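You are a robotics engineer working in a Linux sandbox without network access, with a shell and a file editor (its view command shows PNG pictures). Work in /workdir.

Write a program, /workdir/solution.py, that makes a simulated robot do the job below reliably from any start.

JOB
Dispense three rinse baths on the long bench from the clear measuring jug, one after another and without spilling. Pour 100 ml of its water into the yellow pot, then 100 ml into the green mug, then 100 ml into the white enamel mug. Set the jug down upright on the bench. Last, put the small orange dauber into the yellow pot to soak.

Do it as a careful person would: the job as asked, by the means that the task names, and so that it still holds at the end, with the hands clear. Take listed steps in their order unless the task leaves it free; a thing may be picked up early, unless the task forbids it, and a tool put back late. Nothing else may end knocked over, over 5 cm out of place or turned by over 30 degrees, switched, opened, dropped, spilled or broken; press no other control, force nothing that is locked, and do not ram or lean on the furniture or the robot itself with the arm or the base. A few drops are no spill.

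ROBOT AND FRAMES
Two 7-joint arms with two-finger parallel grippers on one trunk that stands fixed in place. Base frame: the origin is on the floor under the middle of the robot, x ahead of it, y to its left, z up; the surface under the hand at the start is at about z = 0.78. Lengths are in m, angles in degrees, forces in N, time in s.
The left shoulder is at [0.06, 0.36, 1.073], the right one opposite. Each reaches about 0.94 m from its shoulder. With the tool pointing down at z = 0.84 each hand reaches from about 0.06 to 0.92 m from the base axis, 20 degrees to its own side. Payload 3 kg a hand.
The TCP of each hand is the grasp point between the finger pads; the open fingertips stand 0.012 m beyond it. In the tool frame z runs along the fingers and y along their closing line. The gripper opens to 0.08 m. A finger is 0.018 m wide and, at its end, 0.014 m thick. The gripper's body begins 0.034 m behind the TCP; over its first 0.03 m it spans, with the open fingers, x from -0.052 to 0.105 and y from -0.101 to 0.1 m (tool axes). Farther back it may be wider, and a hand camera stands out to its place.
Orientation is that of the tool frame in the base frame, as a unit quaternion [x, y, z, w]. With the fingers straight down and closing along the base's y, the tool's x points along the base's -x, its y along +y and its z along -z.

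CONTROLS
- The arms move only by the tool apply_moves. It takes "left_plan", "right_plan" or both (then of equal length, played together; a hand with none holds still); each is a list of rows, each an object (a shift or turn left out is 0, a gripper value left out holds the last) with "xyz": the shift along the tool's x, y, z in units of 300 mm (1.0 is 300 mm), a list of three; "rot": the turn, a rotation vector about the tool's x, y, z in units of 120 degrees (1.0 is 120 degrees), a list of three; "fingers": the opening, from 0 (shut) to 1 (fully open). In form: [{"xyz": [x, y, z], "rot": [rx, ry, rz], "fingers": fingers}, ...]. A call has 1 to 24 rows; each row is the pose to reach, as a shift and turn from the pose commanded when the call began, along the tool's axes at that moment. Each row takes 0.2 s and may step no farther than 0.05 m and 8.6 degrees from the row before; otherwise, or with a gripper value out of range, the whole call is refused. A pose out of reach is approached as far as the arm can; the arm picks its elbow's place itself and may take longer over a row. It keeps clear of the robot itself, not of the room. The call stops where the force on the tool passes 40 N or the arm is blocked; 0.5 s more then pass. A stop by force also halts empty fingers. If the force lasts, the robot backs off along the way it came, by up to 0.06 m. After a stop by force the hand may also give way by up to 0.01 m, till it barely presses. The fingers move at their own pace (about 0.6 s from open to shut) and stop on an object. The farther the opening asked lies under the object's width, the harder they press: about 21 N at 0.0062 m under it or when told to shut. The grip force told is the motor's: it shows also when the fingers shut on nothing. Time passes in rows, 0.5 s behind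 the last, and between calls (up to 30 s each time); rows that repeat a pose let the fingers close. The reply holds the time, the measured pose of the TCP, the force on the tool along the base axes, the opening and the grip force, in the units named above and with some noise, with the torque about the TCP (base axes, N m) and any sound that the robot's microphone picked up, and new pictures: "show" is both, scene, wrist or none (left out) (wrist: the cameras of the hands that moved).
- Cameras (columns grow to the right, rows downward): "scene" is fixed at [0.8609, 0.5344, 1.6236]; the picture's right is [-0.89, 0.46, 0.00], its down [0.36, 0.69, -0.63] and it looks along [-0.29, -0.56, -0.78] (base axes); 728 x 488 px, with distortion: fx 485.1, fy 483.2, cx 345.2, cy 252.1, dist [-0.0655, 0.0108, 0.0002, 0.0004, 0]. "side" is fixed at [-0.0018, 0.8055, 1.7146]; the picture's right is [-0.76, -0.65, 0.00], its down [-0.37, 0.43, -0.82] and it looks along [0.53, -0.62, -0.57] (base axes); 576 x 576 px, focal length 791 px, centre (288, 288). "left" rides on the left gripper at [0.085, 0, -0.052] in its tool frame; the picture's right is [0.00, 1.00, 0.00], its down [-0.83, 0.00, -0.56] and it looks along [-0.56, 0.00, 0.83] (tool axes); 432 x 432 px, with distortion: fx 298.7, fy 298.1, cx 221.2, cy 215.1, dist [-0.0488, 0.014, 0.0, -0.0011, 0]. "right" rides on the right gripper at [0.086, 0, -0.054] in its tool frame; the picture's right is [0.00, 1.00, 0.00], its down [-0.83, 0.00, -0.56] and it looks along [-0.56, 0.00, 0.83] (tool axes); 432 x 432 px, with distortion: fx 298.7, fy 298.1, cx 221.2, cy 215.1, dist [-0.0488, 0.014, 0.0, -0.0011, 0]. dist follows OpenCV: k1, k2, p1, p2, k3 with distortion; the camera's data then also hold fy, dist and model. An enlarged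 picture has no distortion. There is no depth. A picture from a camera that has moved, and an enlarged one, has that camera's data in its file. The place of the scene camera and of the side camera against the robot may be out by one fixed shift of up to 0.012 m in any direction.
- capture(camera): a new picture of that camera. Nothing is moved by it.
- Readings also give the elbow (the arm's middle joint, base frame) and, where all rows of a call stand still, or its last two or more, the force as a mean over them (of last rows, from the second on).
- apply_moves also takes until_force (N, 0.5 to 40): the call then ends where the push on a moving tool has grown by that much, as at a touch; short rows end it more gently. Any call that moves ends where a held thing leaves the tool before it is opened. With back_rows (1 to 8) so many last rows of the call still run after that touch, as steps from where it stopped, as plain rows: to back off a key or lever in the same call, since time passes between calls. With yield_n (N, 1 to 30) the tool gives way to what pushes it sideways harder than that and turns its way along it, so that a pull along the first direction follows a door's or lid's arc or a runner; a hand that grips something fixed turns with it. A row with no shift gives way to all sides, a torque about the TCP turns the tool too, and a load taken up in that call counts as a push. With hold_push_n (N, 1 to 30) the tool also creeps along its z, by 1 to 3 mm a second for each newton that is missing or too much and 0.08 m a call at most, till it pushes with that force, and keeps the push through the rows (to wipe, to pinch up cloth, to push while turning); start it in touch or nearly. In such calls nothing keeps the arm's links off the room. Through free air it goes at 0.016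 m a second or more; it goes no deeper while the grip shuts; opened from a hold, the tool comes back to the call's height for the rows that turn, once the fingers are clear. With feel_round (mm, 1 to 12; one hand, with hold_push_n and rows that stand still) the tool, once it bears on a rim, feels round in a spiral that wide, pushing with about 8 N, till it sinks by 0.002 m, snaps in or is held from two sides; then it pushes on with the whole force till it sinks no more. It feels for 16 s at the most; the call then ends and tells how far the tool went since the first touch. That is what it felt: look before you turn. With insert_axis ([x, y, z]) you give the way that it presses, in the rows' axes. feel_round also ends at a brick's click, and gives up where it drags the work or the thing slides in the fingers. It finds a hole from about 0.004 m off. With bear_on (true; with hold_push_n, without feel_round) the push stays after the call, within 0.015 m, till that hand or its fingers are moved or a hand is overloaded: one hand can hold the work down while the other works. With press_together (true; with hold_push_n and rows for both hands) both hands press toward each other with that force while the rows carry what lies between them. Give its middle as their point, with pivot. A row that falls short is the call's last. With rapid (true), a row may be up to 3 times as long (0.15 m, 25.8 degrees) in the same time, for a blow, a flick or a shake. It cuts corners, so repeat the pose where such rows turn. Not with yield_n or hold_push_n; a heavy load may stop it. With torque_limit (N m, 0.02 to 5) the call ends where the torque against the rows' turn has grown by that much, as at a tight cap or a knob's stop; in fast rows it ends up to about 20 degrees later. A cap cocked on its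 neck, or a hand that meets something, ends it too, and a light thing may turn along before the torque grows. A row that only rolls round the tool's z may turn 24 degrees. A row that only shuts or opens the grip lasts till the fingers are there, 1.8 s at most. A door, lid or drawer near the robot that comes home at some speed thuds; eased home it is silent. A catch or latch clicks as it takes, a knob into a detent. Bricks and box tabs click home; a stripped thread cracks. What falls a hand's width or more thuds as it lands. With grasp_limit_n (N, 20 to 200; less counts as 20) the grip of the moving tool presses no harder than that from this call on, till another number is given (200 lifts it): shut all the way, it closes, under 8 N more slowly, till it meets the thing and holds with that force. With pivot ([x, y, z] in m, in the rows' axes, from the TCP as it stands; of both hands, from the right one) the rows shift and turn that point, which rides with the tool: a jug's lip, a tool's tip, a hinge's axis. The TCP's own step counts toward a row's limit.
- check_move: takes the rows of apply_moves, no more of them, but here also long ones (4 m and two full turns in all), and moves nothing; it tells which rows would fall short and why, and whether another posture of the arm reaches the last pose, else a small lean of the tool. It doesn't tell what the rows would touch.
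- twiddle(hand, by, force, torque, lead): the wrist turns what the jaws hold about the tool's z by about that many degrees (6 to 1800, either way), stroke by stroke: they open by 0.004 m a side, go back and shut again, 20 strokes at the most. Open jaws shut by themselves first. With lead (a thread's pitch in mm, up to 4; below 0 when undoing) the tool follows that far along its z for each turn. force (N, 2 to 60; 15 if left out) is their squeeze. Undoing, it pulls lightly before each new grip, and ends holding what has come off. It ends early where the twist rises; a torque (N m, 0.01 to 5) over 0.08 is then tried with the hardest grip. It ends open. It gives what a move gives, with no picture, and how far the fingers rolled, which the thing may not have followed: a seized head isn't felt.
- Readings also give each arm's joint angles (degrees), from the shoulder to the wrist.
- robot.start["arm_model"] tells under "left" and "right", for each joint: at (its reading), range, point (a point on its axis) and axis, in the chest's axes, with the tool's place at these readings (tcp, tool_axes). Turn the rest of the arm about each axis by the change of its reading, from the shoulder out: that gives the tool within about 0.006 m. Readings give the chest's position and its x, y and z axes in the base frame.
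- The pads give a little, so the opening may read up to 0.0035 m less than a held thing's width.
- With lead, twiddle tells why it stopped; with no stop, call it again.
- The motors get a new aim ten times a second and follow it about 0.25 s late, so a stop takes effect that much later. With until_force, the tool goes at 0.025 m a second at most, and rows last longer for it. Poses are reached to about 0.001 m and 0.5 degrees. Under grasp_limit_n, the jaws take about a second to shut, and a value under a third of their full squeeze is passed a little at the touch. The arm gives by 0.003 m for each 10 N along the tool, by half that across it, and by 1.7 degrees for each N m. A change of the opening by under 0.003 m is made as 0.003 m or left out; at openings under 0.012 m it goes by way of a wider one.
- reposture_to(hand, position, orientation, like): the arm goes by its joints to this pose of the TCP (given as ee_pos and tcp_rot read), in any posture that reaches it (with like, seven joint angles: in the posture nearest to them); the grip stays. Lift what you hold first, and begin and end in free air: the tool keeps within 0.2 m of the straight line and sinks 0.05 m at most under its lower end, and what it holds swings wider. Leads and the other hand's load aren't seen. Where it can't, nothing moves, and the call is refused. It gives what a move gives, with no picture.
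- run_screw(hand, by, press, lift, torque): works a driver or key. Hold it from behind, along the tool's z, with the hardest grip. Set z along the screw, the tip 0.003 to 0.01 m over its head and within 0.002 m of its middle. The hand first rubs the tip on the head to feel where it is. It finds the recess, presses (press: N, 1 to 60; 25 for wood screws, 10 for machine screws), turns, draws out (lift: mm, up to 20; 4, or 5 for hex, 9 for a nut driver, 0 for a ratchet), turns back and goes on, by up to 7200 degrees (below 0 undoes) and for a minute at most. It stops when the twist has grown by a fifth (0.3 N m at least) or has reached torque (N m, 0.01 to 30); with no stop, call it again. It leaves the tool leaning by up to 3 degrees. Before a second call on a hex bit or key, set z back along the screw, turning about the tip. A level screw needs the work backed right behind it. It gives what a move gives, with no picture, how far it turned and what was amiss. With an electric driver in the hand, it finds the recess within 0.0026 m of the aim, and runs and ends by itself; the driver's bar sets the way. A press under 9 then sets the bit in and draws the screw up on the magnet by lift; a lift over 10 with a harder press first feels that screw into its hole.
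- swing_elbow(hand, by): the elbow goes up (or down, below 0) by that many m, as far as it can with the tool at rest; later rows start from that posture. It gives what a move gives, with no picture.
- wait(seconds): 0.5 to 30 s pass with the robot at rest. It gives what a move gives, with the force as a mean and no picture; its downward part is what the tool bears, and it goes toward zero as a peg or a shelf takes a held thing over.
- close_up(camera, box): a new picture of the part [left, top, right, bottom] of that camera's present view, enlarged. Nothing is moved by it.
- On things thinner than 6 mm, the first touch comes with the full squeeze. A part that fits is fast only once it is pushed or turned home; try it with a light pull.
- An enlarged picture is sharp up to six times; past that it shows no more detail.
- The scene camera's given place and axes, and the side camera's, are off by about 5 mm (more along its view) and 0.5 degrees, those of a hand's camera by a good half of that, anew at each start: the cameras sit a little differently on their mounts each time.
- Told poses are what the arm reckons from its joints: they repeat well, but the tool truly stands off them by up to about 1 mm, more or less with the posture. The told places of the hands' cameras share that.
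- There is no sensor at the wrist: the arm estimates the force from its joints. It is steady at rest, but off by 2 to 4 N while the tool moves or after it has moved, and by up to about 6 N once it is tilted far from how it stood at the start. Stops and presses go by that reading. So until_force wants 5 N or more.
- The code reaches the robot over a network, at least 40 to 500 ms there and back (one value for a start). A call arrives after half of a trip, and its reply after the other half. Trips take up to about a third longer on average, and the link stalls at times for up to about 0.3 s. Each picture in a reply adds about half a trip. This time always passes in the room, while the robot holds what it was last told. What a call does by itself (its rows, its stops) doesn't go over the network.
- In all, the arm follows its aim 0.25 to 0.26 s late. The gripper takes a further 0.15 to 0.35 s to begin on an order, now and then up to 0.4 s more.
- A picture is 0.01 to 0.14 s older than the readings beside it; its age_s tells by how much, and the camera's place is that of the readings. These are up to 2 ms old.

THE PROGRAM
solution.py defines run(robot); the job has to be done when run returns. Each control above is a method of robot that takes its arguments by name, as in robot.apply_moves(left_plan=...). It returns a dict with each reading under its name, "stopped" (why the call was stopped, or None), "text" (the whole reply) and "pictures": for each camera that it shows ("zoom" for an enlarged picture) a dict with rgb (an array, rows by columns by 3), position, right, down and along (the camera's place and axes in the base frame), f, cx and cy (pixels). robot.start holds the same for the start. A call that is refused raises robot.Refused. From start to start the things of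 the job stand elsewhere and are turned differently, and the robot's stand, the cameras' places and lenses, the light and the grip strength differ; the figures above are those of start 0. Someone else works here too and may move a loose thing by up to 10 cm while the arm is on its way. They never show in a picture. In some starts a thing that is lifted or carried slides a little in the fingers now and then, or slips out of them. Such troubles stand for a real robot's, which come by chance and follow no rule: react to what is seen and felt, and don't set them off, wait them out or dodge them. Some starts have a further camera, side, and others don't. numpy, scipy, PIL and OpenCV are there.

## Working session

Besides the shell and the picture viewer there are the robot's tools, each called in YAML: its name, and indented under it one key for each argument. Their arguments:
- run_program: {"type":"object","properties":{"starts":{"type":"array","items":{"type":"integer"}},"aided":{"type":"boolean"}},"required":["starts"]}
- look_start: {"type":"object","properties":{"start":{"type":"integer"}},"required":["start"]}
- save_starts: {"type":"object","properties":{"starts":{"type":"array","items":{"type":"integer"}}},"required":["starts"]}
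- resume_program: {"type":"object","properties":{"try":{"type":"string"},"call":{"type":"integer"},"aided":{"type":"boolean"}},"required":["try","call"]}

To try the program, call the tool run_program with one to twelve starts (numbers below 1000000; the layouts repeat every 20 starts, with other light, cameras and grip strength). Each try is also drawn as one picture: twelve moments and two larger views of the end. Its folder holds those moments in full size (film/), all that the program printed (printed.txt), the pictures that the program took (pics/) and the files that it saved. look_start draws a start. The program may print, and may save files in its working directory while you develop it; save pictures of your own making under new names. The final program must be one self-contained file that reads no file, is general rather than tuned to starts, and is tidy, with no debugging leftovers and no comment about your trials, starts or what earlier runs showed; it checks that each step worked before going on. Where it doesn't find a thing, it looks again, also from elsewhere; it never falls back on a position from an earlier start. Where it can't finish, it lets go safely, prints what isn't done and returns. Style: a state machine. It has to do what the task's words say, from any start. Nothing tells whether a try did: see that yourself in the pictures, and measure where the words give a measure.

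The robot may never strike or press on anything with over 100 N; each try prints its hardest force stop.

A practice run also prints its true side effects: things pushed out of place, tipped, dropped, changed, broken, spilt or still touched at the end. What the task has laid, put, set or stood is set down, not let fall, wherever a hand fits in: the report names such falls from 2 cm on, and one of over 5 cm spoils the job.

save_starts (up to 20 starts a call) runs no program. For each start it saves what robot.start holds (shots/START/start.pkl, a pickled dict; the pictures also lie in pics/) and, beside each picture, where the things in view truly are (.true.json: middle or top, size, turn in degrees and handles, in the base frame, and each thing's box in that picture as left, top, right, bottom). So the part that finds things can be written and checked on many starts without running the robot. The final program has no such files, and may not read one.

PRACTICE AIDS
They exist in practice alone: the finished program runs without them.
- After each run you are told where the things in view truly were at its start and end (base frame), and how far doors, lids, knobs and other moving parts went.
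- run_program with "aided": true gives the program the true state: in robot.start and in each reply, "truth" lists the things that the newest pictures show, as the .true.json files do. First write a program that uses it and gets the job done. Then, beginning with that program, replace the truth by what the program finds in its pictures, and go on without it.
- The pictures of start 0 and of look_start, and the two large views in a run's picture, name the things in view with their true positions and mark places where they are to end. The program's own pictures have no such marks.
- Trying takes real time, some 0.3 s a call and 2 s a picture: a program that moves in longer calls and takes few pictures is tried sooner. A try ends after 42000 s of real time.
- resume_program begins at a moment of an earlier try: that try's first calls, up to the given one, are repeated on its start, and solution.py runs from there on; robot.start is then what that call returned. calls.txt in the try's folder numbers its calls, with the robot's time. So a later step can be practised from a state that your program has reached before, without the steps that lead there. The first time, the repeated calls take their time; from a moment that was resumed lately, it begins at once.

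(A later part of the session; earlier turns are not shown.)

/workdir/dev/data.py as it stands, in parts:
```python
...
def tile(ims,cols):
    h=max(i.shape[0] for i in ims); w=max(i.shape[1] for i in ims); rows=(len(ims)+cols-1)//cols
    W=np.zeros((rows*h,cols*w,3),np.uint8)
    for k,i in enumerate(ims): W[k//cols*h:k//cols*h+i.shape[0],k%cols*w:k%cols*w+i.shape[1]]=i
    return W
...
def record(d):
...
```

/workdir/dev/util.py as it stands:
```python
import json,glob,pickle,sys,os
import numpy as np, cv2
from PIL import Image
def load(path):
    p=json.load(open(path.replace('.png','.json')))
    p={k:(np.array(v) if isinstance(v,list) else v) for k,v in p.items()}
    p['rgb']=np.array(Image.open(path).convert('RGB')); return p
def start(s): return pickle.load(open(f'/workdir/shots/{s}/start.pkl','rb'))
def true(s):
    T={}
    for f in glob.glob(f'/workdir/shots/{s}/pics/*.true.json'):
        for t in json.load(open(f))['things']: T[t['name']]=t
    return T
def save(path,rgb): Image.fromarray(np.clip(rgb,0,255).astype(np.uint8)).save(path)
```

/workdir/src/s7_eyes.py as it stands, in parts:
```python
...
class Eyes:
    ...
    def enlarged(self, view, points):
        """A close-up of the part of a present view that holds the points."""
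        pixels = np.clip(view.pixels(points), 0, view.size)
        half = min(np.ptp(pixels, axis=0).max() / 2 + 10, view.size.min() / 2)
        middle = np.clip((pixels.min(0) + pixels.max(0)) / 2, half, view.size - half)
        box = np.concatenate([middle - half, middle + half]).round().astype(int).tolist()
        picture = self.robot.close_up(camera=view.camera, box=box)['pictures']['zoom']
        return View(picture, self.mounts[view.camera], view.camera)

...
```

```bash
cd /workdir; for s in 3 6 15; do echo "--- $s"; grep -E "SLID|gauge [0-9]|!!|TRUTH|END" runs/017_start$s/log.txt | cut -c1-175; done
```

```text
--- 3
[37 69s] SLID measuring jug [ -0.5 -59.4  57.9] -> [ 29.  -69.4 174.8] tilt 0 z [0.78, 0.925] o 0.0
[37 69s] !! Stopped stopped in row 9 (left hand): the held thing left the tool; the commanded pose is now the measured one
[89 147s] gauge 444.4 dose 5.6 d [ 1.2  2.5 -2.5] [-1.17  4.07 -2.21] tilt 4.5 true 3 ref [-0.43  0.14 -0.  ] offsets [0.]
[108 176s] gauge 306.9 dose 137.5 d [ 0.8  2.3 -2.6] [-1.    3.9  -2.56] tilt 0.4 true 1 ref [-0.43  0.14 -0.  ] offsets [0.   2.24]
[110 179s] SLID measuring jug [-0.5 59.6 48.9] -> [-0.4 60.3 57.5] tilt 1 z [0.901, 1.049] o 0.0477
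[122 201s] SLID measuring jug [-0.4 60.3 57.5] -> [-0.1 59.  60.7] tilt 1 z [0.898, 1.045] o 0.047
[127 203s] gauge 61.9 dose 245.0 d [-1.4  3.3 -1.8] [-2.18  1.91 -2.92] tilt 2.2 true 1 ref [-0.43  0.14 -0.  ] offsets [ 0.    2.24 10.81]
[139 225s] SLID measuring jug [-0.1 59.  60.7] -> [-22.6  77.9 149.9] tilt 36 z [0.747, 0.987] o 0.0222
[139 225s] TRUTH-MOVED enamel mug [0.463, 0.24, 0.82] -141.0 -> [0.463, 0.237, 0.82] -141.0 tilt 0 tcp dist [[0.21, 0.2], [0.81, 0.8]]
[140 229s] SLID measuring jug [-22.6  77.9 149.9] -> [-641.1  -40.2  955.6] tilt 86 z [-0.049, 0.146] o 0.0
[140 229s] !! Stopped stopped in row 24 (left hand): the held thing left the tool; the commanded pose is now the measured one
[141 230s] SLID measuring jug [-641.1  -40.2  955.6] -> [-641.1  -46.7  955.4] tilt 86 z [-0.049, 0.146] o 0.02
[182 286s] !! Failure cannot find the jug
[186 288s] END real 5692
--- 6
[42 82s] gauge 385.8 dose 64.2 d [-0.9 -0.4 -0.8] [ 0.61  0.14 -0.14] tilt 0.4 true 0 ref [-0.08  0.05 -0.  ] offsets [0.]
[63 127s] gauge 231.0 dose 154.8 d [-1.2 -0.5 -1. ] [ 0.52  0.2  -0.18] tilt 0.2 true 0 ref [-0.08  0.05 -0.  ] offsets [0.   3.35]
[74 153s] SLID measuring jug [ -0.6 -62.8  44.5] -> [ -1.7 -60.6  50.1] tilt 58 z [0.807, 1.037] o 0.0472
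[82 166s] gauge 43.3 dose 187.8 d [-0.9 -0.1 -0.8] [ 1.01  0.79 -0.31] tilt 0.6 true 2 ref [-0.08  0.05 -0.  ] offsets [0.   3.35 8.33]
[101 204s] gauge 11.6 dose 31.7 d [-1.1 -0.2 -0.7] [ 0.65 -0.05 -0.57] tilt 1.1 true 2 ref [-0.08  0.05 -0.  ] offsets [ 0.    3.35  8.33 -4.22]
[115 238s] SLID measuring jug [ -1.7 -60.6  50.1] -> [-129.6  -80.8  187.7] tilt 85 z [0.763, 0.915] o 0.0
[115 238s] TRUTH-MOVED mask dauber [0.633, -0.039, 0.807] -9.0 -> [0.596, 0.0, 0.791] 55.0 tilt 91 tcp dist [[0.41, 0.22], [0.65, 0.65]]
[115 238s] !! Stopped stopped in row 16 (left hand): the held thing left the tool; the commanded pose is now the measured one
[116 240s] SLID measuring jug [-129.6  -80.8  187.7] -> [-154.   -56.9  198.1] tilt 86 z [0.731, 0.926] o 0.0202
[156 308s] !! Failure cannot find the jug
[160 311s] END real 6171
--- 15
[34 67s] SLID measuring jug [-0.1 60.5 48.2] -> [ 0.1 59.6 52.4] tilt 4 z [0.896, 1.054] o 0.048
[36 71s] SLID measuring jug [ 0.1 59.6 52.4] -> [-0.2 59.8 55.7] tilt 4 z [0.892, 1.05] o 0.0472
[41 73s] gauge 310.5 dose 139.5 d [0.2 0.1 0.2] [-0.06  0.57  0.19] tilt 0.9 true 4 ref [ 0.06 -0.04 -0.  ] offsets [0.]
[48 89s] SLID measuring jug [-0.2 59.8 55.7] -> [-1.1 60.8 59.7] tilt 48 z [0.792, 1.028] o 0.046
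[53 99s] SLID measuring jug [-1.1 60.8 59.7] -> [-0.7 65.3 56.9] tilt 48 z [0.795, 1.033] o 0.0441
[62 114s] gauge 219.7 dose 90.8 d [ 0.3 -0.5  1.7] [-1.2   0.05  2.92] tilt 1.6 true 5 ref [ 0.06 -0.04 -0.  ] offsets [ 0.   -0.63]
[82 151s] gauge 224.9 dose -5.2 d [-1.8 -1.6  3.3] [-2.55 -3.39  5.23] tilt 3.7 true 5 ref [ 0.06 -0.04 -0.  ] offsets [ 0.   -0.63 -2.75]
[101 186s] gauge 127.0 dose 98.0 d [-2.1 -1.5  3. ] [-2.65 -3.81  5.42] tilt 0.7 true 2 ref [ 0.06 -0.04 -0.  ] offsets [ 0.   -0.63 -2.75  6.13]
[120 217s] gauge 29.9 dose 97.1 d [-1.3 -1.9  0.4] [-3.96 -2.81  8.22] tilt 1.7 true 2 ref [ 0.06 -0.04 -0.  ] offsets [ 0.   -0.63 -2.75  6.13  0.39]
[132 242s] SLID measuring jug [-0.7 65.3 56.9] -> [-8.1 51.1 95.8] tilt 0 z [0.86, 1.005] o 0.0339
[132 242s] TRUTH-MOVED enamel mug [0.507, 0.206, 0.82] 34.0 -> [0.504, 0.206, 0.82] 34.0 tilt 0 tcp dist [[0.2, 0.22], [0.79, 0.79]]
[132 242s] !! Stopped stopped in row 16 (left hand): the held thing left the tool; the commanded pose is now the measured one
[174 305s] !! Failure cannot find the jug
[178 307s] END real 5793
```

```bash
cd /workdir; for s in 3 15; do echo "--- $s"; awk '{k=$3" "$(NF-2)" "$NF; if(k!=p) print; p=k}' runs/017_start$s/trace.txt | sed 's/meas //' | head -42; done
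```

```text
--- 3
33 59.7 take_jug [ -0.5 -59.4  57.9] tilt 3 o 0.0492
34 62.2 take_jug [ -0.9 -61.6  59.3] tilt 2 o 0.0474
36 66.2 gauge [ -0.2 -61.4  59.5] tilt 2 o 0.0474
37 68.6 gauge [ 29.  -69.4 174.8] tilt 0 o 0.0
38 69.8 recover [ 29.2 -69.8 174.8] tilt 0 o 0.02
81 139.4 take_jug [-0.5 59.6 48.9] tilt 3 o 0.0477
84 144.6 gauge [-0.5 60.3 48.9] tilt 3 o 0.0477
91 151.7 pour [ 0.1 60.2 49.3] tilt 2 o 0.0477
95 156.9 pour [-1.  61.  49.1] tilt 40 o 0.0477
99 160.1 pour [-0.6 61.2 48.1] tilt 47 o 0.0477
100 165.5 pour [ 0.3 61.5 48.8] tilt 45 o 0.0477
101 169.7 pour [-1.  61.2 50. ] tilt 2 o 0.0477
103 173.5 gauge [-0.5 60.3 49.3] tilt 1 o 0.0477
110 179.4 pour [-0.4 60.3 57.5] tilt 1 o 0.0477
114 184.5 pour [-0.2 60.3 57.4] tilt 47 o 0.0477
118 187.7 pour [-0.5 60.2 57.2] tilt 54 o 0.0477
119 193.2 pour [-0.1 60.4 56.6] tilt 52 o 0.0477
120 197.4 pour [-0.7 60.3 57.1] tilt 1 o 0.0477
122 200.7 gauge [-0.1 59.  60.7] tilt 1 o 0.047
129 207.3 pour [-0.1 59.8 62.6] tilt 2 o 0.0462
130 210.8 pour [ 0.1 59.9 62.6] tilt 3 o 0.0462
134 216.0 pour [-0.1 60.3 61.7] tilt 61 o 0.0459
138 219.2 pour [-0.3 61.6 60.4] tilt 64 o 0.0459
139 224.6 pour [-22.6  77.9 149.9] tilt 36 o 0.0222
140 228.9 pour [-641.1  -40.2  955.6] tilt 86 o 0.0
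141 230.1 recover [-641.1  -46.7  955.4] tilt 86 o 0.02
--- 15
33 64.4 take_jug [-0.1 60.5 48.2] tilt 2 o 0.048
34 66.7 take_jug [ 0.1 59.6 52.4] tilt 4 o 0.048
36 71.0 gauge [-0.2 59.8 55.7] tilt 4 o 0.0472
43 78.7 pour [-0.9 59.6 56. ] tilt 4 o 0.0472
44 82.6 pour [-0.2 59.2 56.4] tilt 3 o 0.0472
48 89.0 pour [-1.1 60.8 59.7] tilt 48 o 0.046
52 92.8 pour [-0.8 61.2 59.5] tilt 55 o 0.046
53 98.7 pour [-0.7 65.3 56.9] tilt 48 o 0.0441
54 103.0 pour [-0.5 65.4 56.9] tilt 5 o 0.0441
56 107.5 gauge [-1.7 65.  57.5] tilt 5 o 0.0441
64 119.4 pour [-1.6 65.6 57.1] tilt 5 o 0.0441
65 123.5 pour [-1.1 66.  57. ] tilt 4 o 0.0441
69 129.2 pour [-1.2 64.9 57.1] tilt 47 o 0.0441
73 132.9 pour [-0.7 65.1 56.6] tilt 54 o 0.0441
74 138.6 pour [-1.2 65.6 56.7] tilt 43 o 0.0437
75 142.8 pour [-1.2 66.3 57. ] tilt 5 o 0.0437
77 148.6 gauge [-1.6 65.4 57.3] tilt 4 o 0.0437
78 150.8 gauge [-1.6 65.3 57.5] tilt 5 o 0.0437
84 158.2 pour [-1.2 66.  57.7] tilt 2 o 0.0437
88 164.0 pour [-1.4 66.1 57. ] tilt 49 o 0.0437
92 167.7 pour [-1.5 65.4 57. ] tilt 58 o 0.0437
93 173.2 pour [-1.5 65.9 56.4] tilt 48 o 0.0437
94 177.5 pour [-0.9 66.5 56.7] tilt 2 o 0.0437
96 183.4 gauge [-1.  65.7 57.2] tilt 2 o 0.0437
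103 191.3 pour [-0.5 66.3 56.6] tilt 2 o 0.0437
107 197.1 pour [-0.7 65.6 57.1] tilt 55 o 0.0437
111 200.8 pour [-1.5 66.  56.5] tilt 62 o 0.0437
112 206.4 pour [-1.2 66.3 56.3] tilt 63 o 0.0437
113 210.7 pour [-0.9 66.  56.8] tilt 2 o 0.0437
115 215.2 gauge [-1.1 66.9 56.4] tilt 2 o 0.0437
116 217.3 gauge [-0.4 66.5 55.9] tilt 2 o 0.0433
122 223.9 pour [-0.8 66.5 56.5] tilt 4 o 0.0433
126 229.6 pour [-1.2 66.6 56.8] tilt 61 o 0.0433
130 233.3 pour [-1.3 65.7 56.9] tilt 69 o 0.0433
132 242.3 pour [-8.1 51.1 95.8] tilt 0 o 0.0339
133 243.8 recover [-8.1 50.6 95.9] tilt 0 o 0.0534
```

```bash
cd /workdir; cat > dev/slides.py <<'E'
import sys,re,numpy as np
for d in sys.argv[1:]:
    out=[]; last=None; t0=None
    for l in open(d+'/trace.txt'):
        m=re.match(r'(\d+) ([\d.]+) (\w+) (\w+) \[(.*)\] tilt (\d+) o ([\d.e-]+)',l); n,t,st,name,rel,tl,o=m.groups(); n=int(n); t=float(t); rel=np.array(rel.split(),float); o=1000*float(o)
        if last is None or n-last[0]>14 or name!=last[4]:
            if last: out.append(f'..{last[1]:.0f}')
            out.append(f'\n   {name} {t:.0f}s y{abs(rel[1]):.0f} z{rel[2]:.0f} t{tl} o{o:.1f}:'); ref=(rel,o)
        elif np.linalg.norm(rel-ref[0])>2.5 or abs(o-ref[1])>0.25:
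            if o<last[3]+3: out.append(f'[{last[1]:.0f}-{t:.0f} {st[:2]} y{abs(rel[1]):.0f} z{rel[2]:.0f} t{tl} o{o:.1f}]')
            ref=(rel,o)
        last=(n,t,rel,o,name)
    print(d[-7:],' '.join(out),f'..{last[1]:.0f}')
E
python3 dev/slides.py runs/017_start{4,5,6,7,8,17}; for s in 4 5 7 8 17; do echo "--- $s"; grep -E "gauge [0-9]|!!|TRUTH|END" runs/017_start$s/log.txt | sed -E 's/ref .*offsets/off/; s/tcp dist.*//' | cut -c1-130 | head -24; done
```

```text
_start4 
   meas 127s y60 z52 t4 o3.7: ..155 
   meas 191s y61 z48 t2 o47.9: [320-325 po y62 z48 t61 o47.7] ..574 
   mask 616s y0 z23 t0 o21.0: ..637
_start5 
   meas 65s y60 z46 t2 o48.1: [73-79 po y60 z53 t3 o47.9] [105-112 po y60 z55 t7 o47.6] [176-182 po y60 z57 t3 o46.9] [352-355 po y61 z57 t82 o45.8] [394-398 po y90 z164 t56 o35.2] ..400
_start6 
   meas 73s y63 z44 t0 o48.2: [105-110 po y62 z46 t49 o47.9] [147-153 po y61 z50 t58 o47.2] [196-201 ga y61 z52 t2 o46.4] [234-238 ga y81 z188 t85 o0.0] ..241
_start7 
   meas 62s y62 z45 t0 o48.2: [157-162 po y62 z45 t63 o47.9] ..380 
   mask 419s y1 z26 t0 o20.4: ..438
_start8 
   meas 69s y60 z51 t4 o4.1: ..93 
   meas 128s y62 z48 t3 o47.7: ..206 
   meas 240s y62 z45 t0 o48.1: [271-277 po y61 z46 t52 o47.7] [294-300 po y62 z47 t1 o47.7] ..574 
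   mask 623s y0 z25 t0 o20.4: ..645
start17 
   meas 60s y60 z49 t3 o47.8: [67-71 ga y59 z56 t4 o47.3] [82-87 po y60 z63 t3 o46.1] [93-95 po y61 z62 t58 o45.8] [95-96 po y134 z110 t0 o35.4] [96-101 po y182 z177 t0 o0.0] ..103 
   meas 459s y60 z48 t3 o47.8: [503-509 po y59 z51 t1 o47.6] [523-527 po y60 z54 t1 o47.0] [527-532 ga y60 z56 t1 o46.7] [598-603 po y60 z58 t2 o46.1] [647-650 po y84 z154 t55 o4.6] ..652
--- 4
[27 55s] !! Stopped things have moved near the jug
[105 206s] gauge 424.2 dose 25.8 d [-1.2  1.2 -1.2] [-0.66  2.28 -0.83] tilt 2.4 true 2 off [0.]
[124 237s] gauge 271.3 dose 152.9 d [-1.1  1.3 -1.7] [-0.5   1.9  -0.66] tilt 0.6 true 1 off [0.   3.16]
[147 291s] gauge 159.6 dose 111.7 d [-1.1  1.2 -1.6] [-0.34  2.08 -0.73] tilt 0.3 true 0 off [0.   3.16 2.4 ]
[168 338s] gauge 83.0 dose 76.5 d [-1.   1.6 -1.4] [-0.65  1.98 -0.68] tilt 0.6 true 1 off [ 0.    3.16  2.4  -0.18]
[187 373s] gauge 80.3 dose 2.8 d [-0.9  1.9 -1.4] [-0.91  2.09 -0.82] tilt 0.4 true 0 off [ 0.    3.16  2.4  -0.18 -2.1 ]
[206 409s] gauge 78.7 dose 1.5 d [-0.6  2.2 -1.5] [-0.92  2.22 -0.73] tilt 0.3 true 0 off [ 0.    3.16  2.4  -0.18 -2.1  -2.85]
[225 444s] gauge 75.2 dose 3.5 d [-0.6  2.3 -1.8] [-1.05  2.46 -0.64] tilt 0.2 true 0 off [ 0.    3.16  2.4  -0.18 -2.1  -2.85 -2.
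[244 479s] gauge 72.0 dose 3.2 d [-0.5  2.3 -1.7] [-1.13  2.5  -0.93] tilt 0.1 true 1 off [ 0.    3.16  2.4  -0.18 -2.1  -2.85 -2.
[263 516s] gauge 69.9 dose 2.1 d [-0.5  2.6 -1.9] [-1.01  2.44 -0.87] tilt 0.1 true 1 off [ 0.    3.16  2.4  -0.18 -2.1  -2.85 -2.
[282 555s] gauge 66.2 dose 3.7 d [-0.7  2.5 -1.5] [-1.08  2.36 -1.26] tilt 0.2 true 1 off [ 0.    3.16  2.4  -0.18 -2.1  -2.85 -2.
[346 652s] END real 6162
--- 5
[41 73s] gauge 411.9 dose 38.1 d [ 0.6  0.4 -0. ] [0.09 0.96 0.57] tilt 1.1 true 1 off [0.]
[52 94s] TRUTH-MOVED yellow pot [0.372, -0.16, 0.83] -143.0 -> [0.376, -0.156, 0.83] -143.0 tilt 0 
[60 105s] gauge 302.1 dose 109.7 d [-1.8 -5.1  0.9] [ 4.8  -0.83  1.87] tilt 5.0 true 2 off [0.   0.61]
[84 143s] gauge 54.0 dose 248.2 d [-2.1 -2.2 -2.2] [ 3.07  1.6  -0.68] tilt 2.7 true 6 off [ 0.    0.61 10.32]
[103 176s] gauge 62.2 dose -8.3 d [-1.6 -1.6 -2.7] [ 2.95  1.84 -0.92] tilt 0.2 true 3 off [  0.     0.61  10.32 -12.7 ]
[122 209s] gauge 12.2 dose 50.0 d [-1.6  0.8 -4.6] [ 3.55  1.37 -2.81] tilt 0.8 true 3 off [  0.     0.61  10.32 -12.7   -7.74]
[141 242s] gauge 12.8 dose -0.6 d [-1.6  0.9 -4.9] [ 3.63  1.51 -2.68] tilt 0.2 true 4 off [  0.     0.61  10.32 -12.7   -7.74 -11
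[160 274s] gauge 28.9 dose -16.1 d [-1.4  1.  -4.9] [ 3.49  1.48 -2.75] tilt 0.2 true 4 off [  0.     0.61  10.32 -12.7   -7.74 -1
[179 307s] gauge 26.5 dose 2.4 d [-1.5  0.9 -5. ] [ 3.51  1.46 -2.79] tilt 0.2 true 4 off [  0.     0.61  10.32 -12.7   -7.74 -11.
[198 339s] gauge 10.9 dose 15.6 d [-1.4  1.3 -4.7] [ 3.57  1.36 -2.64] tilt 0.1 true 4 off [  0.     0.61  10.32 -12.7   -7.74 -11
[217 372s] gauge 24.8 dose -13.9 d [-1.2  4.4 -6.6] [ 3.43 -0.37 -6.44] tilt 1.8 true 3 off [  0.     0.61  10.32 -12.7   -7.74 -1
[229 398s] !! Stopped stopped in row 17 (right hand): the held thing left the tool; the commanded pose is now the measured one
[271 459s] !! Failure cannot find the jug
[275 461s] END real 6630
--- 7
[41 71s] gauge 393.4 dose 56.6 d [-0.5 -0.4 -0.1] [ 0.43  0.69 -0.02] tilt 0.9 true 1 off [0.]
[48 85s] TRUTH-MOVED yellow pot [0.569, -0.182, 0.83] -106.0 -> [0.566, -0.177, 0.83] -106.0 tilt 0 
[62 107s] gauge 237.2 dose 156.2 d [-0.6 -0.1 -0.2] [ 0.58  0.66 -0.37] tilt 0.3 true 0 off [0.   3.41]
[81 140s] gauge 138.3 dose 98.9 d [-0.8  0.1 -0.6] [ 0.74  0.76 -0.4 ] tilt 0.3 true 0 off [0.   3.41 1.62]
[102 176s] gauge 62.1 dose 76.2 d [-0.8  0.3 -0.1] [ 0.68  0.69 -0.63] tilt 0.1 true 0 off [ 0.    3.41  1.62 -0.54]
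[123 213s] gauge 57.2 dose 5.0 d [-0.8  0.8  0. ] [ 0.59  0.74 -0.77] tilt 0.1 true 0 off [ 0.    3.41  1.62 -0.54 -1.96]
[144 251s] gauge 52.9 dose 4.3 d [-1.1  1.2 -0.1] [ 0.49  0.83 -0.84] tilt 0.1 true 0 off [ 0.    3.41  1.62 -0.54 -1.96 -2.06]
[165 288s] gauge 50.3 dose 2.6 d [-1.   1.5  0. ] [ 0.37  0.99 -0.93] tilt 0.1 true 0 off [ 0.    3.41  1.62 -0.54 -1.96 -2.06 -2.
[186 326s] gauge 47.3 dose 3.1 d [-1.   1.8 -0. ] [ 0.3   1.02 -0.86] tilt 0.3 true 0 off [ 0.    3.41  1.62 -0.54 -1.96 -2.06 -2.
[207 363s] gauge 45.0 dose 2.3 d [-1.   1.8  0.1] [ 0.19  1.02 -0.89] tilt 0.0 true 0 off [ 0.    3.41  1.62 -0.54 -1.96 -2.06 -2.
[271 449s] END real 9309
--- 8
[76 142s] gauge 430.2 dose 19.8 d [ 1.2 -0.7 -2.3] [ 1.    3.65 -0.86] tilt 3.7 true 2 off [0.]
[97 187s] gauge 286.6 dose 143.5 d [ 0.6 -0.6 -2.7] [ 0.46  3.39 -0.18] tilt 0.5 true 1 off [0.   2.61]
[126 237s] TRUTH-MOVED measuring jug [0.566, 0.03, 0.852] 179.0 -> [0.563, 0.03, 0.853] 179.0 tilt 0 
[137 255s] gauge 287.5 dose -0.8 d [ 0.1  1.8 -0.7] [-0.45  1.86 -1.18] tilt 2.4 true 2 off [0.   2.61]
[156 287s] gauge 180.8 dose 106.6 d [-0.5  1.8 -1. ] [-0.62  2.24 -1.22] tilt 1.0 true 1 off [0.   2.61 1.76]
[179 341s] gauge 96.0 dose 84.8 d [-0.5  1.5 -0.9] [-0.45  1.73 -1.27] tilt 0.5 true 0 off [0.   2.61 1.76 0.21]
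[202 394s] gauge 92.9 dose 3.1 d [-0.6  1.4 -1.3] [-0.13  1.8  -1.28] tilt 0.6 true 0 off [ 0.    2.61  1.76  0.21 -1.02]
[225 447s] gauge 92.4 dose 0.6 d [-0.7  1.2 -1.4] [-0.08  1.82 -1.35] tilt 0.6 true 0 off [ 0.    2.61  1.76  0.21 -1.02 -1.93]
[248 501s] gauge 90.6 dose 1.8 d [-0.7  1.  -1.6] [-0.03  1.92 -1.46] tilt 0.7 true 1 off [ 0.    2.61  1.76  0.21 -1.02 -1.93 -1.
[271 555s] gauge 87.7 dose 2.8 d [-0.8  0.8 -1.5] [ 0.07  1.84 -1.5 ] tilt 0.9 true 1 off [ 0.    2.61  1.76  0.21 -1.02 -1.93 -1.
[336 657s] END real 5874
--- 17
[43 78s] gauge 248.3 dose 201.7 d [-0.5 -0.3 -0.2] [-0.04 -0.1   0.09] tilt 0.1 true 4 off [0.]
[55 96s] TRUTH-MOVED yellow pot [0.51, -0.288, 0.83] -49.0 -> [0.49, -0.29, 0.83] -48.0 tilt 0 
[56 101s] !! Stopped stopped in row 5 (left hand): the held thing left the tool; the commanded pose is now the measured one
[85 153s] !! Stopped things have moved near the jug
[113 202s] !! Stopped things have moved near the jug
[141 251s] !! Stopped things have moved near the jug
[169 300s] !! Stopped things have moved near the jug
[197 350s] !! Stopped things have moved near the jug
[225 399s] !! Stopped things have moved near the jug
[269 471s] gauge 111.7 dose 136.6 d [ 0.9  1.4 -1.3] [-0.78  4.1   0.33] tilt 4.3 true 3 off [0.   2.61]
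[288 503s] gauge 42.9 dose 68.9 d [-0.2  1.1 -1.4] [-0.55  3.29 -0.22] tilt 0.8 true 1 off [ 0.    2.61 -2.07]
[307 535s] gauge 10.5 dose 32.3 d [ 1.9  1.3 -5.2] [-0.97  5.04  0.6 ] tilt 1.7 true 1 off [ 0.    2.61 -2.07  0.38]
[345 598s] gauge 0.8 dose -4.7 d [-0.5 -2.4 -6.9] [-1.77  3.79  5.53] tilt 0.4 true 2 off [ 0.    2.61 -2.07  0.38 -5.47 -7.85]
[364 628s] gauge 12.1 dose -11.2 d [ 0.2 -5.6 -9.4] [-1.5   4.19  7.8 ] tilt 0.6 true 1 off [  0.     2.61  -2.07   0.38  -5.47  -
[376 650s] TRUTH-MOVED enamel mug [0.51, 0.146, 0.82] 172.0 -> [0.505, 0.151, 0.82] 171.0 tilt 0 
[376 650s] !! Stopped stopped in row 13 (right hand): the held thing left the tool; the commanded pose is now the measured one
[417 706s] !! Failure cannot find the jug
[421 708s] END real 7173
```

```bash
cd /workdir; for f in dev/e{1,2,3,4,5,6}.py; do echo "## $f"; head -c 900 $f; echo; done; for r in 002 003 004 005; do echo "## $r"; head -c 700 runs/${r}_start0/printed.txt; echo; done
```

```text
## dev/e1.py
def run(robot):
    print(robot.start['truth'])
    print([a for a in dir(robot) if not a.startswith('_')])
    T=truth(robot.start); jc=np.array(T['measuring jug']['centre'])
    L=Arm(robot,'left'); R=Arm(robot,'right')
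    t=time.time()
    rep=zoom(robot,'scene',robot.start['pictures']['scene'],jc,0.11)
    print(rep['text']); print({k:(v if k!='rgb' else v.shape) for k,v in rep['pictures']['zoom'].items()}); print(list(rep))
    rep=zoom(robot,'side',robot.start['pictures']['side'],jc,0.11)
    # top view
    p,Rm=cam_pose(jc+[0,0,0.33],jc,np.array([1.,0,0]))
    p,Rm=cam_pose(jc+[0,0,0.33],jc,np.array([1.,0,0]))
    rep=L.go(p,Rm,show='wrist'); print(rep['text'])
    rep=zoom(robot,'left',rep['pictures']['left'],jc,0.12)
    print({k:(v if k!='rgb' else v.shape) for k,v in rep['pictures']['zoom'].items()})
    # oblique view from the robot's side
    for dz,dx in ((0.25,0.2),(0.14,
## dev/e2.py
def run(robot):
    T=truth(robot.start); J=T['measuring jug']; jc=np.array(J['centre']); a=np.radians(J['yaw']); h=np.array([np.cos(a),np.sin(a),0]); up=np.array([0,0,1.])
    L=Arm(robot,'left'); R=Arm(robot,'right')
    # look at the left hand's fingers with the right camera
    L.go([0.55,0.1,1.1],frame(-up,[0,1,0]))
    p,Rm=cam_pose(np.array([0.55,-0.14,1.11]),[0.55,0.1,1.11],up)
    rep=R.go(p,Rm,show='wrist'); print(brief(rep,'right'))
    zoom(robot,'right',rep['pictures']['right'],[0.55,0.1,1.115],0.065)
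    rep2=L.grip(0.0,1); print(brief(rep2,'left'))
    zoom(robot,'right',rep['pictures']['right'],[0.55,0.1,1.115],0.045)
    L.go([0.55,0.1,1.1],frame(-up,[-1,0.0,0]))
    zoom(robot,'right',rep['pictures']['right'],[0.55,0.1,1.115],0.11)
    L.grip(1.0,1)
    zoom(robot,'right',rep['pictures']['right'],[0.55,0.1,1.115],0.045)
    # handle from above
    g=np.array(J['handles'
## dev/e3.py
def run(robot):
    L=Arm(robot,'left'); R=Arm(robot,'right')
    R.go([0.45,-0.45,1.15])
    rep=robot.capture(camera='scene')
    def test(name,g,Rg,**kw):
        print('==',name)
        L.go(np.r_[L.p[:2],1.03]); L.go(g-0.1*Rg[:,2],Rg,fingers=0.5)
        rep=L.go(g,step=0.015); print(ft(rep,'left'),jt(rep))
        rep=L.grip(0.0,1,**kw); rep=robot.wait(seconds=1); print(ft(rep,'left'),jt(rep))
        for dz in (0.01,0.02,0.04):
            rep=L.go(g+[0,0,dz],step=0.004); print(dz,ft(rep,'left'),jt(rep))
        rep=robot.wait(seconds=10); print(ft(rep,'left'),jt(rep))
        robot.capture(camera='scene')
        rep=L.go(g,step=0.004); print(ft(rep,'left'),jt(rep))
        L.grip(0.5,1); rep=L.go(g-0.1*Rg[:,2],step=0.015); print(jt(rep))
        return rep
    o,h=jug_truth(rep)
    rep=test('handle',o+0.092*h+0.117*UP,frame(-UP,h),grasp_limit_n=200)
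    for phi in (-90,-30):
 
## dev/e4.py
def run(robot):
    L=Arm(robot,'left'); R=Arm(robot,'right')
    T=truth(robot.start); pot=np.array([0.489,0.033,0.875])
    p,Rm=cam_pose(np.array([0.46,-0.27,1.0]),pot+[0.05,-0.0,0.01],UP)
    R.go([0.45,-0.3,1.15]); repR=R.go(p,Rm,show='wrist'); print(brief(repR,'right'))
    o,h=jug_truth(robot.start)
    g=o+0.077*h+0.117*UP; Rg=frame(-UP,np.cross(h,UP))
    L.go(g+[0,0,0.1],Rg)
    rep=L.go(g,step=0.015); print(brief(rep,'left'),jt(rep))
    rep=L.grip(0.0,1); rep=robot.wait(seconds=1); print(ft(rep,'left'),jt(rep))
    robot.capture(camera='left')
    for dz in (0.01,0.03,0.12):
        rep=L.go(g+[0,0,dz],step=0.01,ease=True); print(dz,ft(rep,'left'),jt(rep))
    robot.capture(camera='left')
    # jug frame: x toward the spout
    Rj=frame(UP,-h); Rjt=Rj.T@Rg; pjt=Rj.T@(g-o); lip=np.array([0.072,0,0.143])
    az=np.radians(165); d=np.array([np.cos(az),np.sin(az),0])
    def pose
## dev/e5.py
def run(robot):
    A={'left':Arm(robot,'left'),'right':Arm(robot,'right')}
    K={s:Kin(robot.start['arm_model'][s],np.array(robot.start['chest position'])) for s in A}
    T=truth(robot.start)
    def view(side,c,az,el,dist,rad,tag):
        a=A[side]; az,el=np.radians([az,el])
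        eye=np.array(c)+dist*np.array([np.cos(az)*np.cos(el),np.sin(az)*np.cos(el),np.sin(el)])
        best=None
        for roll in (0,30,-30,60,-60,90,-90):
            al=unit(np.array(c)-eye); hint=Rot.from_rotvec(al*np.radians(roll)).apply(np.array([-np.cos(az)*np.sin(el),-np.sin(az)*np.sin(el),np.cos(el)]))
            p,R=cam_pose(eye,np.array(c)+hint*dist*0.2,hint)
            low=min((p+R@np.array(v))[2] for v in ([0,.05,.012],[0,-.05,.012],[.105,.03,-.03],[.105,-.03,-.03],[.03,.1,-.034],[.03,-.1,-.034]))
            if low<0.935: continue
            rep=robot.check_move(**{side+'_plan':a.rows([(p,R)]
## dev/e6.py
def run(robot):
    A={'left':Arm(robot,'left'),'right':Arm(robot,'right')}
    log=[]
    lip=np.array([0.070,0,0.1445])
    def pose(th,az,lipw,flip):
        Rw=Rot.from_euler('ZY',[az,th],degrees=True).as_matrix()
        return lipw+Rw@(np.array([-0.078,0,0.117])-lip),Rw@frame(-UP,[0,flip,0])
    def seg(side,poses,tag):
        a=A[side]; q0=a.last[side+'_joint angles']; t0=a.last['clock']
        chk=robot.check_move(**{side+'_plan':a.rows(poses)})['text']
        rep=a.play(poses); print(tag,rep[side+'_joint angles'],rep[side+'_elbow'],round(rep['clock']-t0,1),chk[:200] if 'short' in chk else '')
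        log.append((side,q0,poses,rep[side+'_joint angles'],'short' in chk,tag)); return 'short' not in chk
    for side,other,cases in (('left','right',[((0.6,-0.15),140,1),((0.6,-0.15),100,-1),((0.5,0.1),180,1),((0.55,0.15),250,-1),((0.55,0.15),60,-1),((0.5,0.0),200,-1)]),):
        re
## 002
[{'name': 'measuring jug', 'centre': [0.768, 0.113, 0.852], 'size': [0.173, 0.12, 0.145], 'yaw': -80.0, 'tilt': 0, 'foot_top_z': [0.78, 0.925], 'handles': [[0.781, 0.033, 0.86]]}, {'name': 'yellow pot', 'centre': [0.719, -0.147, 0.83], 'size': [0.076, 0.074, 0.1], 'yaw': 74.0, 'tilt': 0, 'foot_top_z': [0.78, 0.88]}, {'name': 'mug', 'centre': [0.507, 0.027, 0.827], 'size': [0.116, 0.078, 0.095], 'yaw': -19.0, 'tilt': 0, 'foot_top_z': [0.78, 0.875], 'handles': [[0.558, 0.01, 0.835]]}, {'name': 'enamel mug', 'centre': [0.572, 0.166, 0.82], 'size': [0.118, 0.086, 0.08], 'yaw': 1.0, 'tilt': 0, 'foot_top_z': [0.78, 0.86], 'handles': [[0.629, 0.167, 0.831]]}, {'name': 'long bench top', 'top': [0.66
## 003
ee_pos=[0.5501, -0.0475, 1.1513] force=[0.2, 0.6, -0.8] ft_torque=[-0.33, 0.06, 0.02] opening=0.0799 grip_force=0.0 joint angles=[24.4, -4.8, -3.5, 123.0, 64.7, 58.1, -104.3]
ee_pos=[0.5494, 0.1004, 1.0997] force=[0.7, -1.3, -0.9] mean force=[0.84, -0.98, -1.03] ft_torque=[0.17, 0.03, 0.05] opening=0.0 grip_force=15.7 joint angles=[18.8, -0.2, 9.2, 114.4, 0.0, 65.6, -62.1]
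SHORT ['left hand out of reach, approached as far as the arm can: row 5 (row 5: the arm would meet the other arm; short by 0.014 m and 0.0 degrees)']
ee_pos=[0.7801, 0.0345, 0.9108] force=[0.9, -1.9, 1.4] ft_torque=[0.12, 0.02, -0.02] opening=0.0799 grip_force=0.0 joint angles=[35.2, 60.7, -22.2, 49.9, 20.2, 72.5, 117.2]
e
## 004
== handle
F=[0.3, -1.6, -0.2] T=[0.13, -0.06, 0.16] o=0.0399 g=0.1 ([0.768, 0.113, 0.852], -80.0, 0, [0.78, 0.925], [[0.781, 0.033, 0.86]])
F=[0.38, -1.94, 0.11] T=[0.0, -0.01, 0.16] o=0.0221 g=21.6 ([0.767, 0.113, 0.853], -80.0, 0, [0.78, 0.925], [[0.781, 0.033, 0.86]])
0.01 F=[0.2, -1.7, -2.2] T=[-0.05, -0.05, 0.03] o=0.0221 g=20.8 ([0.769, 0.109, 0.856], -80.0, 4, [0.778, 0.935], [[0.783, 0.031, 0.869]])
0.02 F=[0.8, -2.2, -3.7] T=[0.09, 0.08, -0.01] o=0.0221 g=20.8 ([0.77, 0.106, 0.861], -80.0, 8, [0.776, 0.945], [[0.783, 0.028, 0.879]])
STOPPED stopped in row 6 (left hand): the held thing left the tool; the commanded pose is now the measured one
0.04 F=[0.3, -2.8, 1.7] T=[0.19, -0.09, 0
## 005
ee_pos=[0.6247, -0.3226, 1.0059] force=[-1.5, 0.7, -1.1] ft_torque=[-0.21, -0.16, -0.06] opening=0.0799 grip_force=0.0 joint angles=[27.4, 1.6, -26.8, 132.9, 54.6, 33.1, -92.8]
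ee_pos=[0.7785, 0.0523, 0.8975] force=[0.8, -1.7, -0.3] ft_torque=[0.11, 0.08, 0.1] opening=0.0799 grip_force=0.0 joint angles=[19.9, 56.5, 5.9, 56.6, -5.3, 67.3, 35.0] ([0.768, 0.113, 0.852], -80.0, 0, [0.78, 0.925], [[0.781, 0.033, 0.86]])
F=[0.85, -1.55, 0.32] T=[-0.15, 0.01, 0.05] o=0.0482 g=21.3 ([0.767, 0.114, 0.853], -80.0, 0, [0.78, 0.925], [[0.781, 0.035, 0.86]])
0.01 F=[2.0, -2.1, -5.8] T=[-0.31, 0.01, 0.04] o=0.0479 g=20.2 ([0.769, 0.111, 0.856], -80.0, 3, [0.779, 0.933], [[0.782, 0.033, 0.867]])
0.03 F=[0.
```

```bash
cd /workdir; ls runs/017_start7; head -3 runs/017_start7/calls.txt | cut -c1-200; grep -E "real [0-9]+ robot" runs/017_start7/log.txt | cut -c1-60 | head -30; grep END runs/016*/log.txt
```

```text
calls.txt
film
film.png
log.txt
pics
printed.txt
rec.pkl
solution.py
trace.txt
1 0.3 s check_move
2 5.2 s apply_moves
3 10.0 s apply_moves
[48 85s] apply_moves real 44 robot 5.0 None 
[52 88s] apply_moves real 80 robot 2.3 None 
[53 94s] apply_moves real 665 robot 5.5 None 
[54 98s] apply_moves real 190 robot 4.2 None 
[56 102s] apply_moves real 107 robot 3.5 None 
[57 105s] apply_moves real 117 robot 3.3 None 
[58 107s] wait real 65 robot 2.2 None 
[64 114s] apply_moves real 146 robot 6.6 None 
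[68 119s] apply_moves real 132 robot 4.2 None 
[69 120s] wait real 47 robot 1.1 None 
[72 122s] apply_moves real 101 robot 2.2 None 
[73 128s] apply_moves real 494 robot 5.5 None 
[74 132s] apply_moves real 176 robot 4.2 None 
[76 138s] apply_moves real 180 robot 5.8 None 
[77 140s] wait real 71 robot 2.1 None 
[83 144s] apply_moves real 103 robot 4.7 None 
[84 148s] apply_moves real 99 robot 3.4 None 
[88 153s] apply_moves real 154 robot 4.2 None 
[89 154s] wait real 76 robot 1.2 None 
[92 157s] apply_moves real 113 robot 2.2 None 
[93 162s] apply_moves real 435 robot 5.4 None 
[94 166s] apply_moves real 355 robot 4.3 None 
[96 170s] apply_moves real 300 robot 3.8 None 
[97 174s] apply_moves real 256 robot 3.5 None 
[98 176s] wait real 122 robot 2.2 None 
[104 181s] apply_moves real 180 robot 4.9 None 
[105 184s] apply_moves real 210 robot 3.8 None 
[106 186s] wait real 58 robot 1.1 None 
[109 190s] apply_moves real 209 robot 4.5 None 
[113 194s] apply_moves real 66 robot 2.3 None 
runs/016_start1/log.txt:[200 273s] END real 1378
runs/016_start2/log.txt:[91 175s] END real 1444
runs/016_start3/log.txt:[238 462s] END real 1234
runs/016_start4/log.txt:[288 589s] END real 1378
runs/016_start6/log.txt:[166 280s] END real 1290
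runs/016_start7/log.txt:[144 227s] END real 934
runs/016_start8/log.txt:[366 712s] END real 2019
runs/016_start9/log.txt:[175 276s] END real 1508
```

```bash
cd /workdir; sed -E 's/F=\[[^]]*\] T=\[[^]]*\]//; s/, \[\[.*//' runs/004_start0/printed.txt | cut -c1-110; tail -c 500 dev/e3.py; ls runs/002_start0/pics runs/003_start0/pics
```

```text
== handle
 o=0.0399 g=0.1 ([0.768, 0.113, 0.852], -80.0, 0, [0.78, 0.925]
 o=0.0221 g=21.6 ([0.767, 0.113, 0.853], -80.0, 0, [0.78, 0.925]
0.01  o=0.0221 g=20.8 ([0.769, 0.109, 0.856], -80.0, 4, [0.778, 0.935]
0.02  o=0.0221 g=20.8 ([0.77, 0.106, 0.861], -80.0, 8, [0.776, 0.945]
STOPPED stopped in row 6 (left hand): the held thing left the tool; the commanded pose is now the measured one
0.04  o=0.0 g=16.1 ([0.771, 0.09, 0.852], -79.0, 0, [0.78, 0.925]
 o=0.0 g=16.7 ([0.771, 0.091, 0.852], -79.0, 0, [0.78, 0.925]
STOPPED stopped in row 10 (left hand): the force on the tool passed its limit at 42 N (the readings are from a
 o=0.0 g=16.8 ([0.771, 0.089, 0.853], -78.0, 0, [0.78, 0.925]
([0.771, 0.089, 0.852], -78.0, 0, [0.78, 0.925]
== rim -90
 o=0.0399 g=0.1 ([0.771, 0.089, 0.852], -78.0, 0, [0.78, 0.925]
 o=0.0046 g=21.2 ([0.768, 0.089, 0.853], -79.0, 0, [0.78, 0.925]
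0.01  o=0.0046 g=21.0 ([0.767, 0.088, 0.859], -79.0, 2, [0.785, 0.933]
0.02  o=0.0046 g=20.5 ([0.767, 0.089, 0.871], -79.0, 1, [0.797, 0.945]
0.04  o=0.0046 g=21.1 ([0.767, 0.088, 0.891], -79.0, 1, [0.817, 0.965]
 o=0.0046 g=20.9 ([0.767, 0.088, 0.891], -79.0, 1, [0.817, 0.965]
 o=0.0046 g=21.5 ([0.769, 0.088, 0.853], -79.0, 0, [0.78, 0.926]
([0.768, 0.088, 0.852], -79.0, 0, [0.78, 0.925]
== rim -30
SHORT ['left hand out of reach, approached as far as the arm can: row 4 (row 4: joint 7 at its end (1 is at th
SHORT ['left hand out of reach, approached as far as the arm can: row 2 (row 2: joint 7 at its end (1 is at th
 o=0.0396 g=0.0 ([0.768, 0.088, 0.852], -79.0, 0, [0.78, 0.925]
 o=0.0 g=16.2 ([0.768, 0.088, 0.852], -79.0, 0, [0.78, 0.925]
SHORT ['left hand out of reach, approached as far as the arm can: row 2 (row 2: joint 7 at its end (1 is at th
0.01  o=0.0 g=16.7 ([0.768, 0.088, 0.852], -79.0, 0, [0.78, 0.925]
SHORT ['left hand out of reach, approached as far as the arm can: row 3 (row 3: joint 7 at its end (1 is at th
0.02  o=0.0 g=16.3 ([0.768, 0.088, 0.852], -79.0, 0, [0.78, 0.925]
SHORT ['left hand out of reach, approached as far as the arm can: row 2 (row 2: joint 7 at its end (1 is at th
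0.04  o=0.0 g=16.5 ([0.768, 0.088, 0.852], -79.0, 0, [0.78, 0.925]
 o=0.0 g=16.9 ([0.768, 0.088, 0.852], -79.0, 0, [0.78, 0.925]
SHORT ['left hand out of reach, approached as far as the arm can: row 3 (row 3: joint 7 at its end (1 is at th
 o=0.0 g=16.7 ([0.768, 0.088, 0.852], -79.0, 0, [0.78, 0.925]
SHORT ['left hand out of reach, approached as far as the arm can: row 1 (row 1: joint 7 at its end (1 is at th
([0.768, 0.088, 0.852], -79.0, 0, [0.78, 0.925]
))
        robot.capture(camera='scene')
        rep=L.go(g,step=0.004); print(ft(rep,'left'),jt(rep))
        L.grip(0.5,1); rep=L.go(g-0.1*Rg[:,2],step=0.015); print(jt(rep))
        return rep
    o,h=jug_truth(rep)
    rep=test('handle',o+0.092*h+0.117*UP,frame(-UP,h),grasp_limit_n=200)
    for phi in (-90,-30):
        o,h=jug_truth(rep); e=Rot.from_euler('z',phi,degrees=True).apply(h)
        z=unit(-UP-0.06*e); x=np.cross(UP,e)
        rep=test('rim %d'%phi,o+0.057*e+0.119*UP,frame(z,x))
runs/002_start0/pics:
000_left.json
000_left.png
000_right.json
000_right.png
000_scene.json
000_scene.png
000_side.json
000_side.png
001_zoom.json
001_zoom.png
002_zoom.json
002_zoom.png
004_left.json
004_left.png
005_zoom.json
005_zoom.png
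006_left.json
006_left.png
008_zoom.json
008_zoom.png
009_left.json
009_left.png
010_zoom.json
010_zoom.png

runs/003_start0/pics:
000_left.json
000_left.png
000_right.json
000_right.png
000_scene.json
000_scene.png
000_side.json
000_side.png
002_right.json
002_right.png
004_zoom.json
004_zoom.png
006_zoom.json
006_zoom.png
008_zoom.json
008_zoom.png
011_zoom.json
011_zoom.png
012_left.json
012_left.png
015_right.json
015_right.png
016_left.json
016_left.png
020_zoom.json
020_zoom.png
021_left.json
021_left.png
022_left.json
022_left.png
023_left.json
023_left.png
024_left.json
024_left.png
025_zoom.json
025_zoom.png
028_zoom.json
028_zoom.png
```

```bash
cd /workdir/dev; python3 - <<'E'
from data import *
fs=['../runs/003_start0/pics/%s.png'%n for n in ('004_zoom','006_zoom','008_zoom','011_zoom','020_zoom','025_zoom')]+['../runs/002_start0/pics/%s.png'%n for n in ('008_zoom','010_zoom')]
save('m.png',tile([cv2.resize(load(f)['rgb'],(400,400),interpolation=cv2.INTER_AREA) for f in fs],4))
E
```

```text
(no output)
```

View /workdir/dev/m.png

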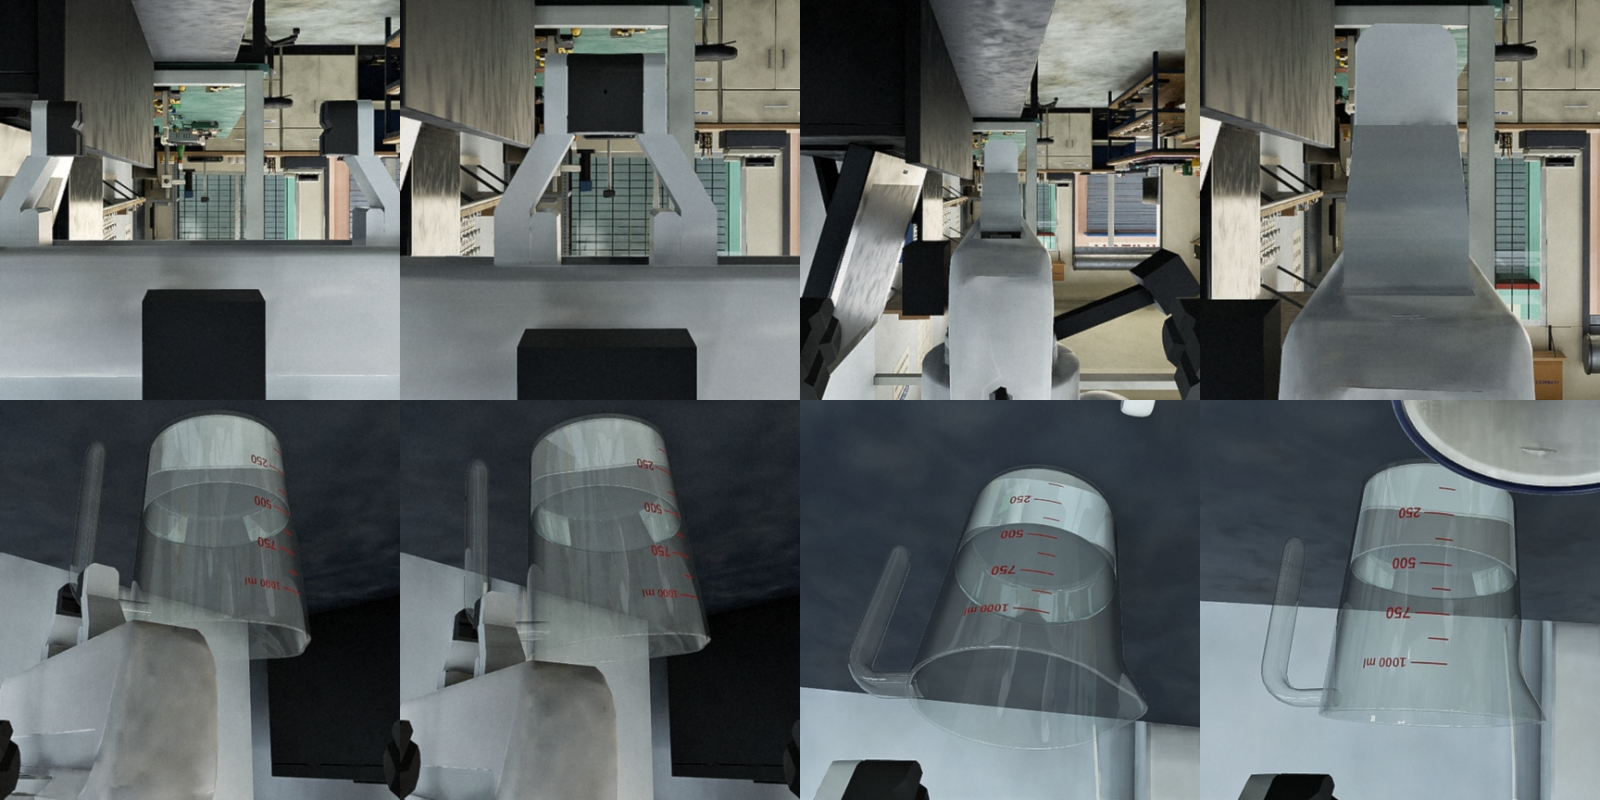

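```bash
cd /workdir/dev; python3 - <<'E'
from data import *
ims=[]
for s in (4,7,5,15):
    P,_=record(f'../runs/017_start{s}'); G=[r for r in P if r['state']=='gauge' and r['call']=='close_up' and r['cam']!=r['side']]
    for r in G[:4]:
        im=cv2.resize(r['view']().rgb,(390,390),interpolation=cv2.INTER_AREA)[::-1,::-1].copy(); cv2.putText(im,f"{s} {r['n']}",(3,12),0,0.45,(255,255,0)); ims.append(im)
save('m.png',tile(ims,4))
E
```

```text
(no output)
```

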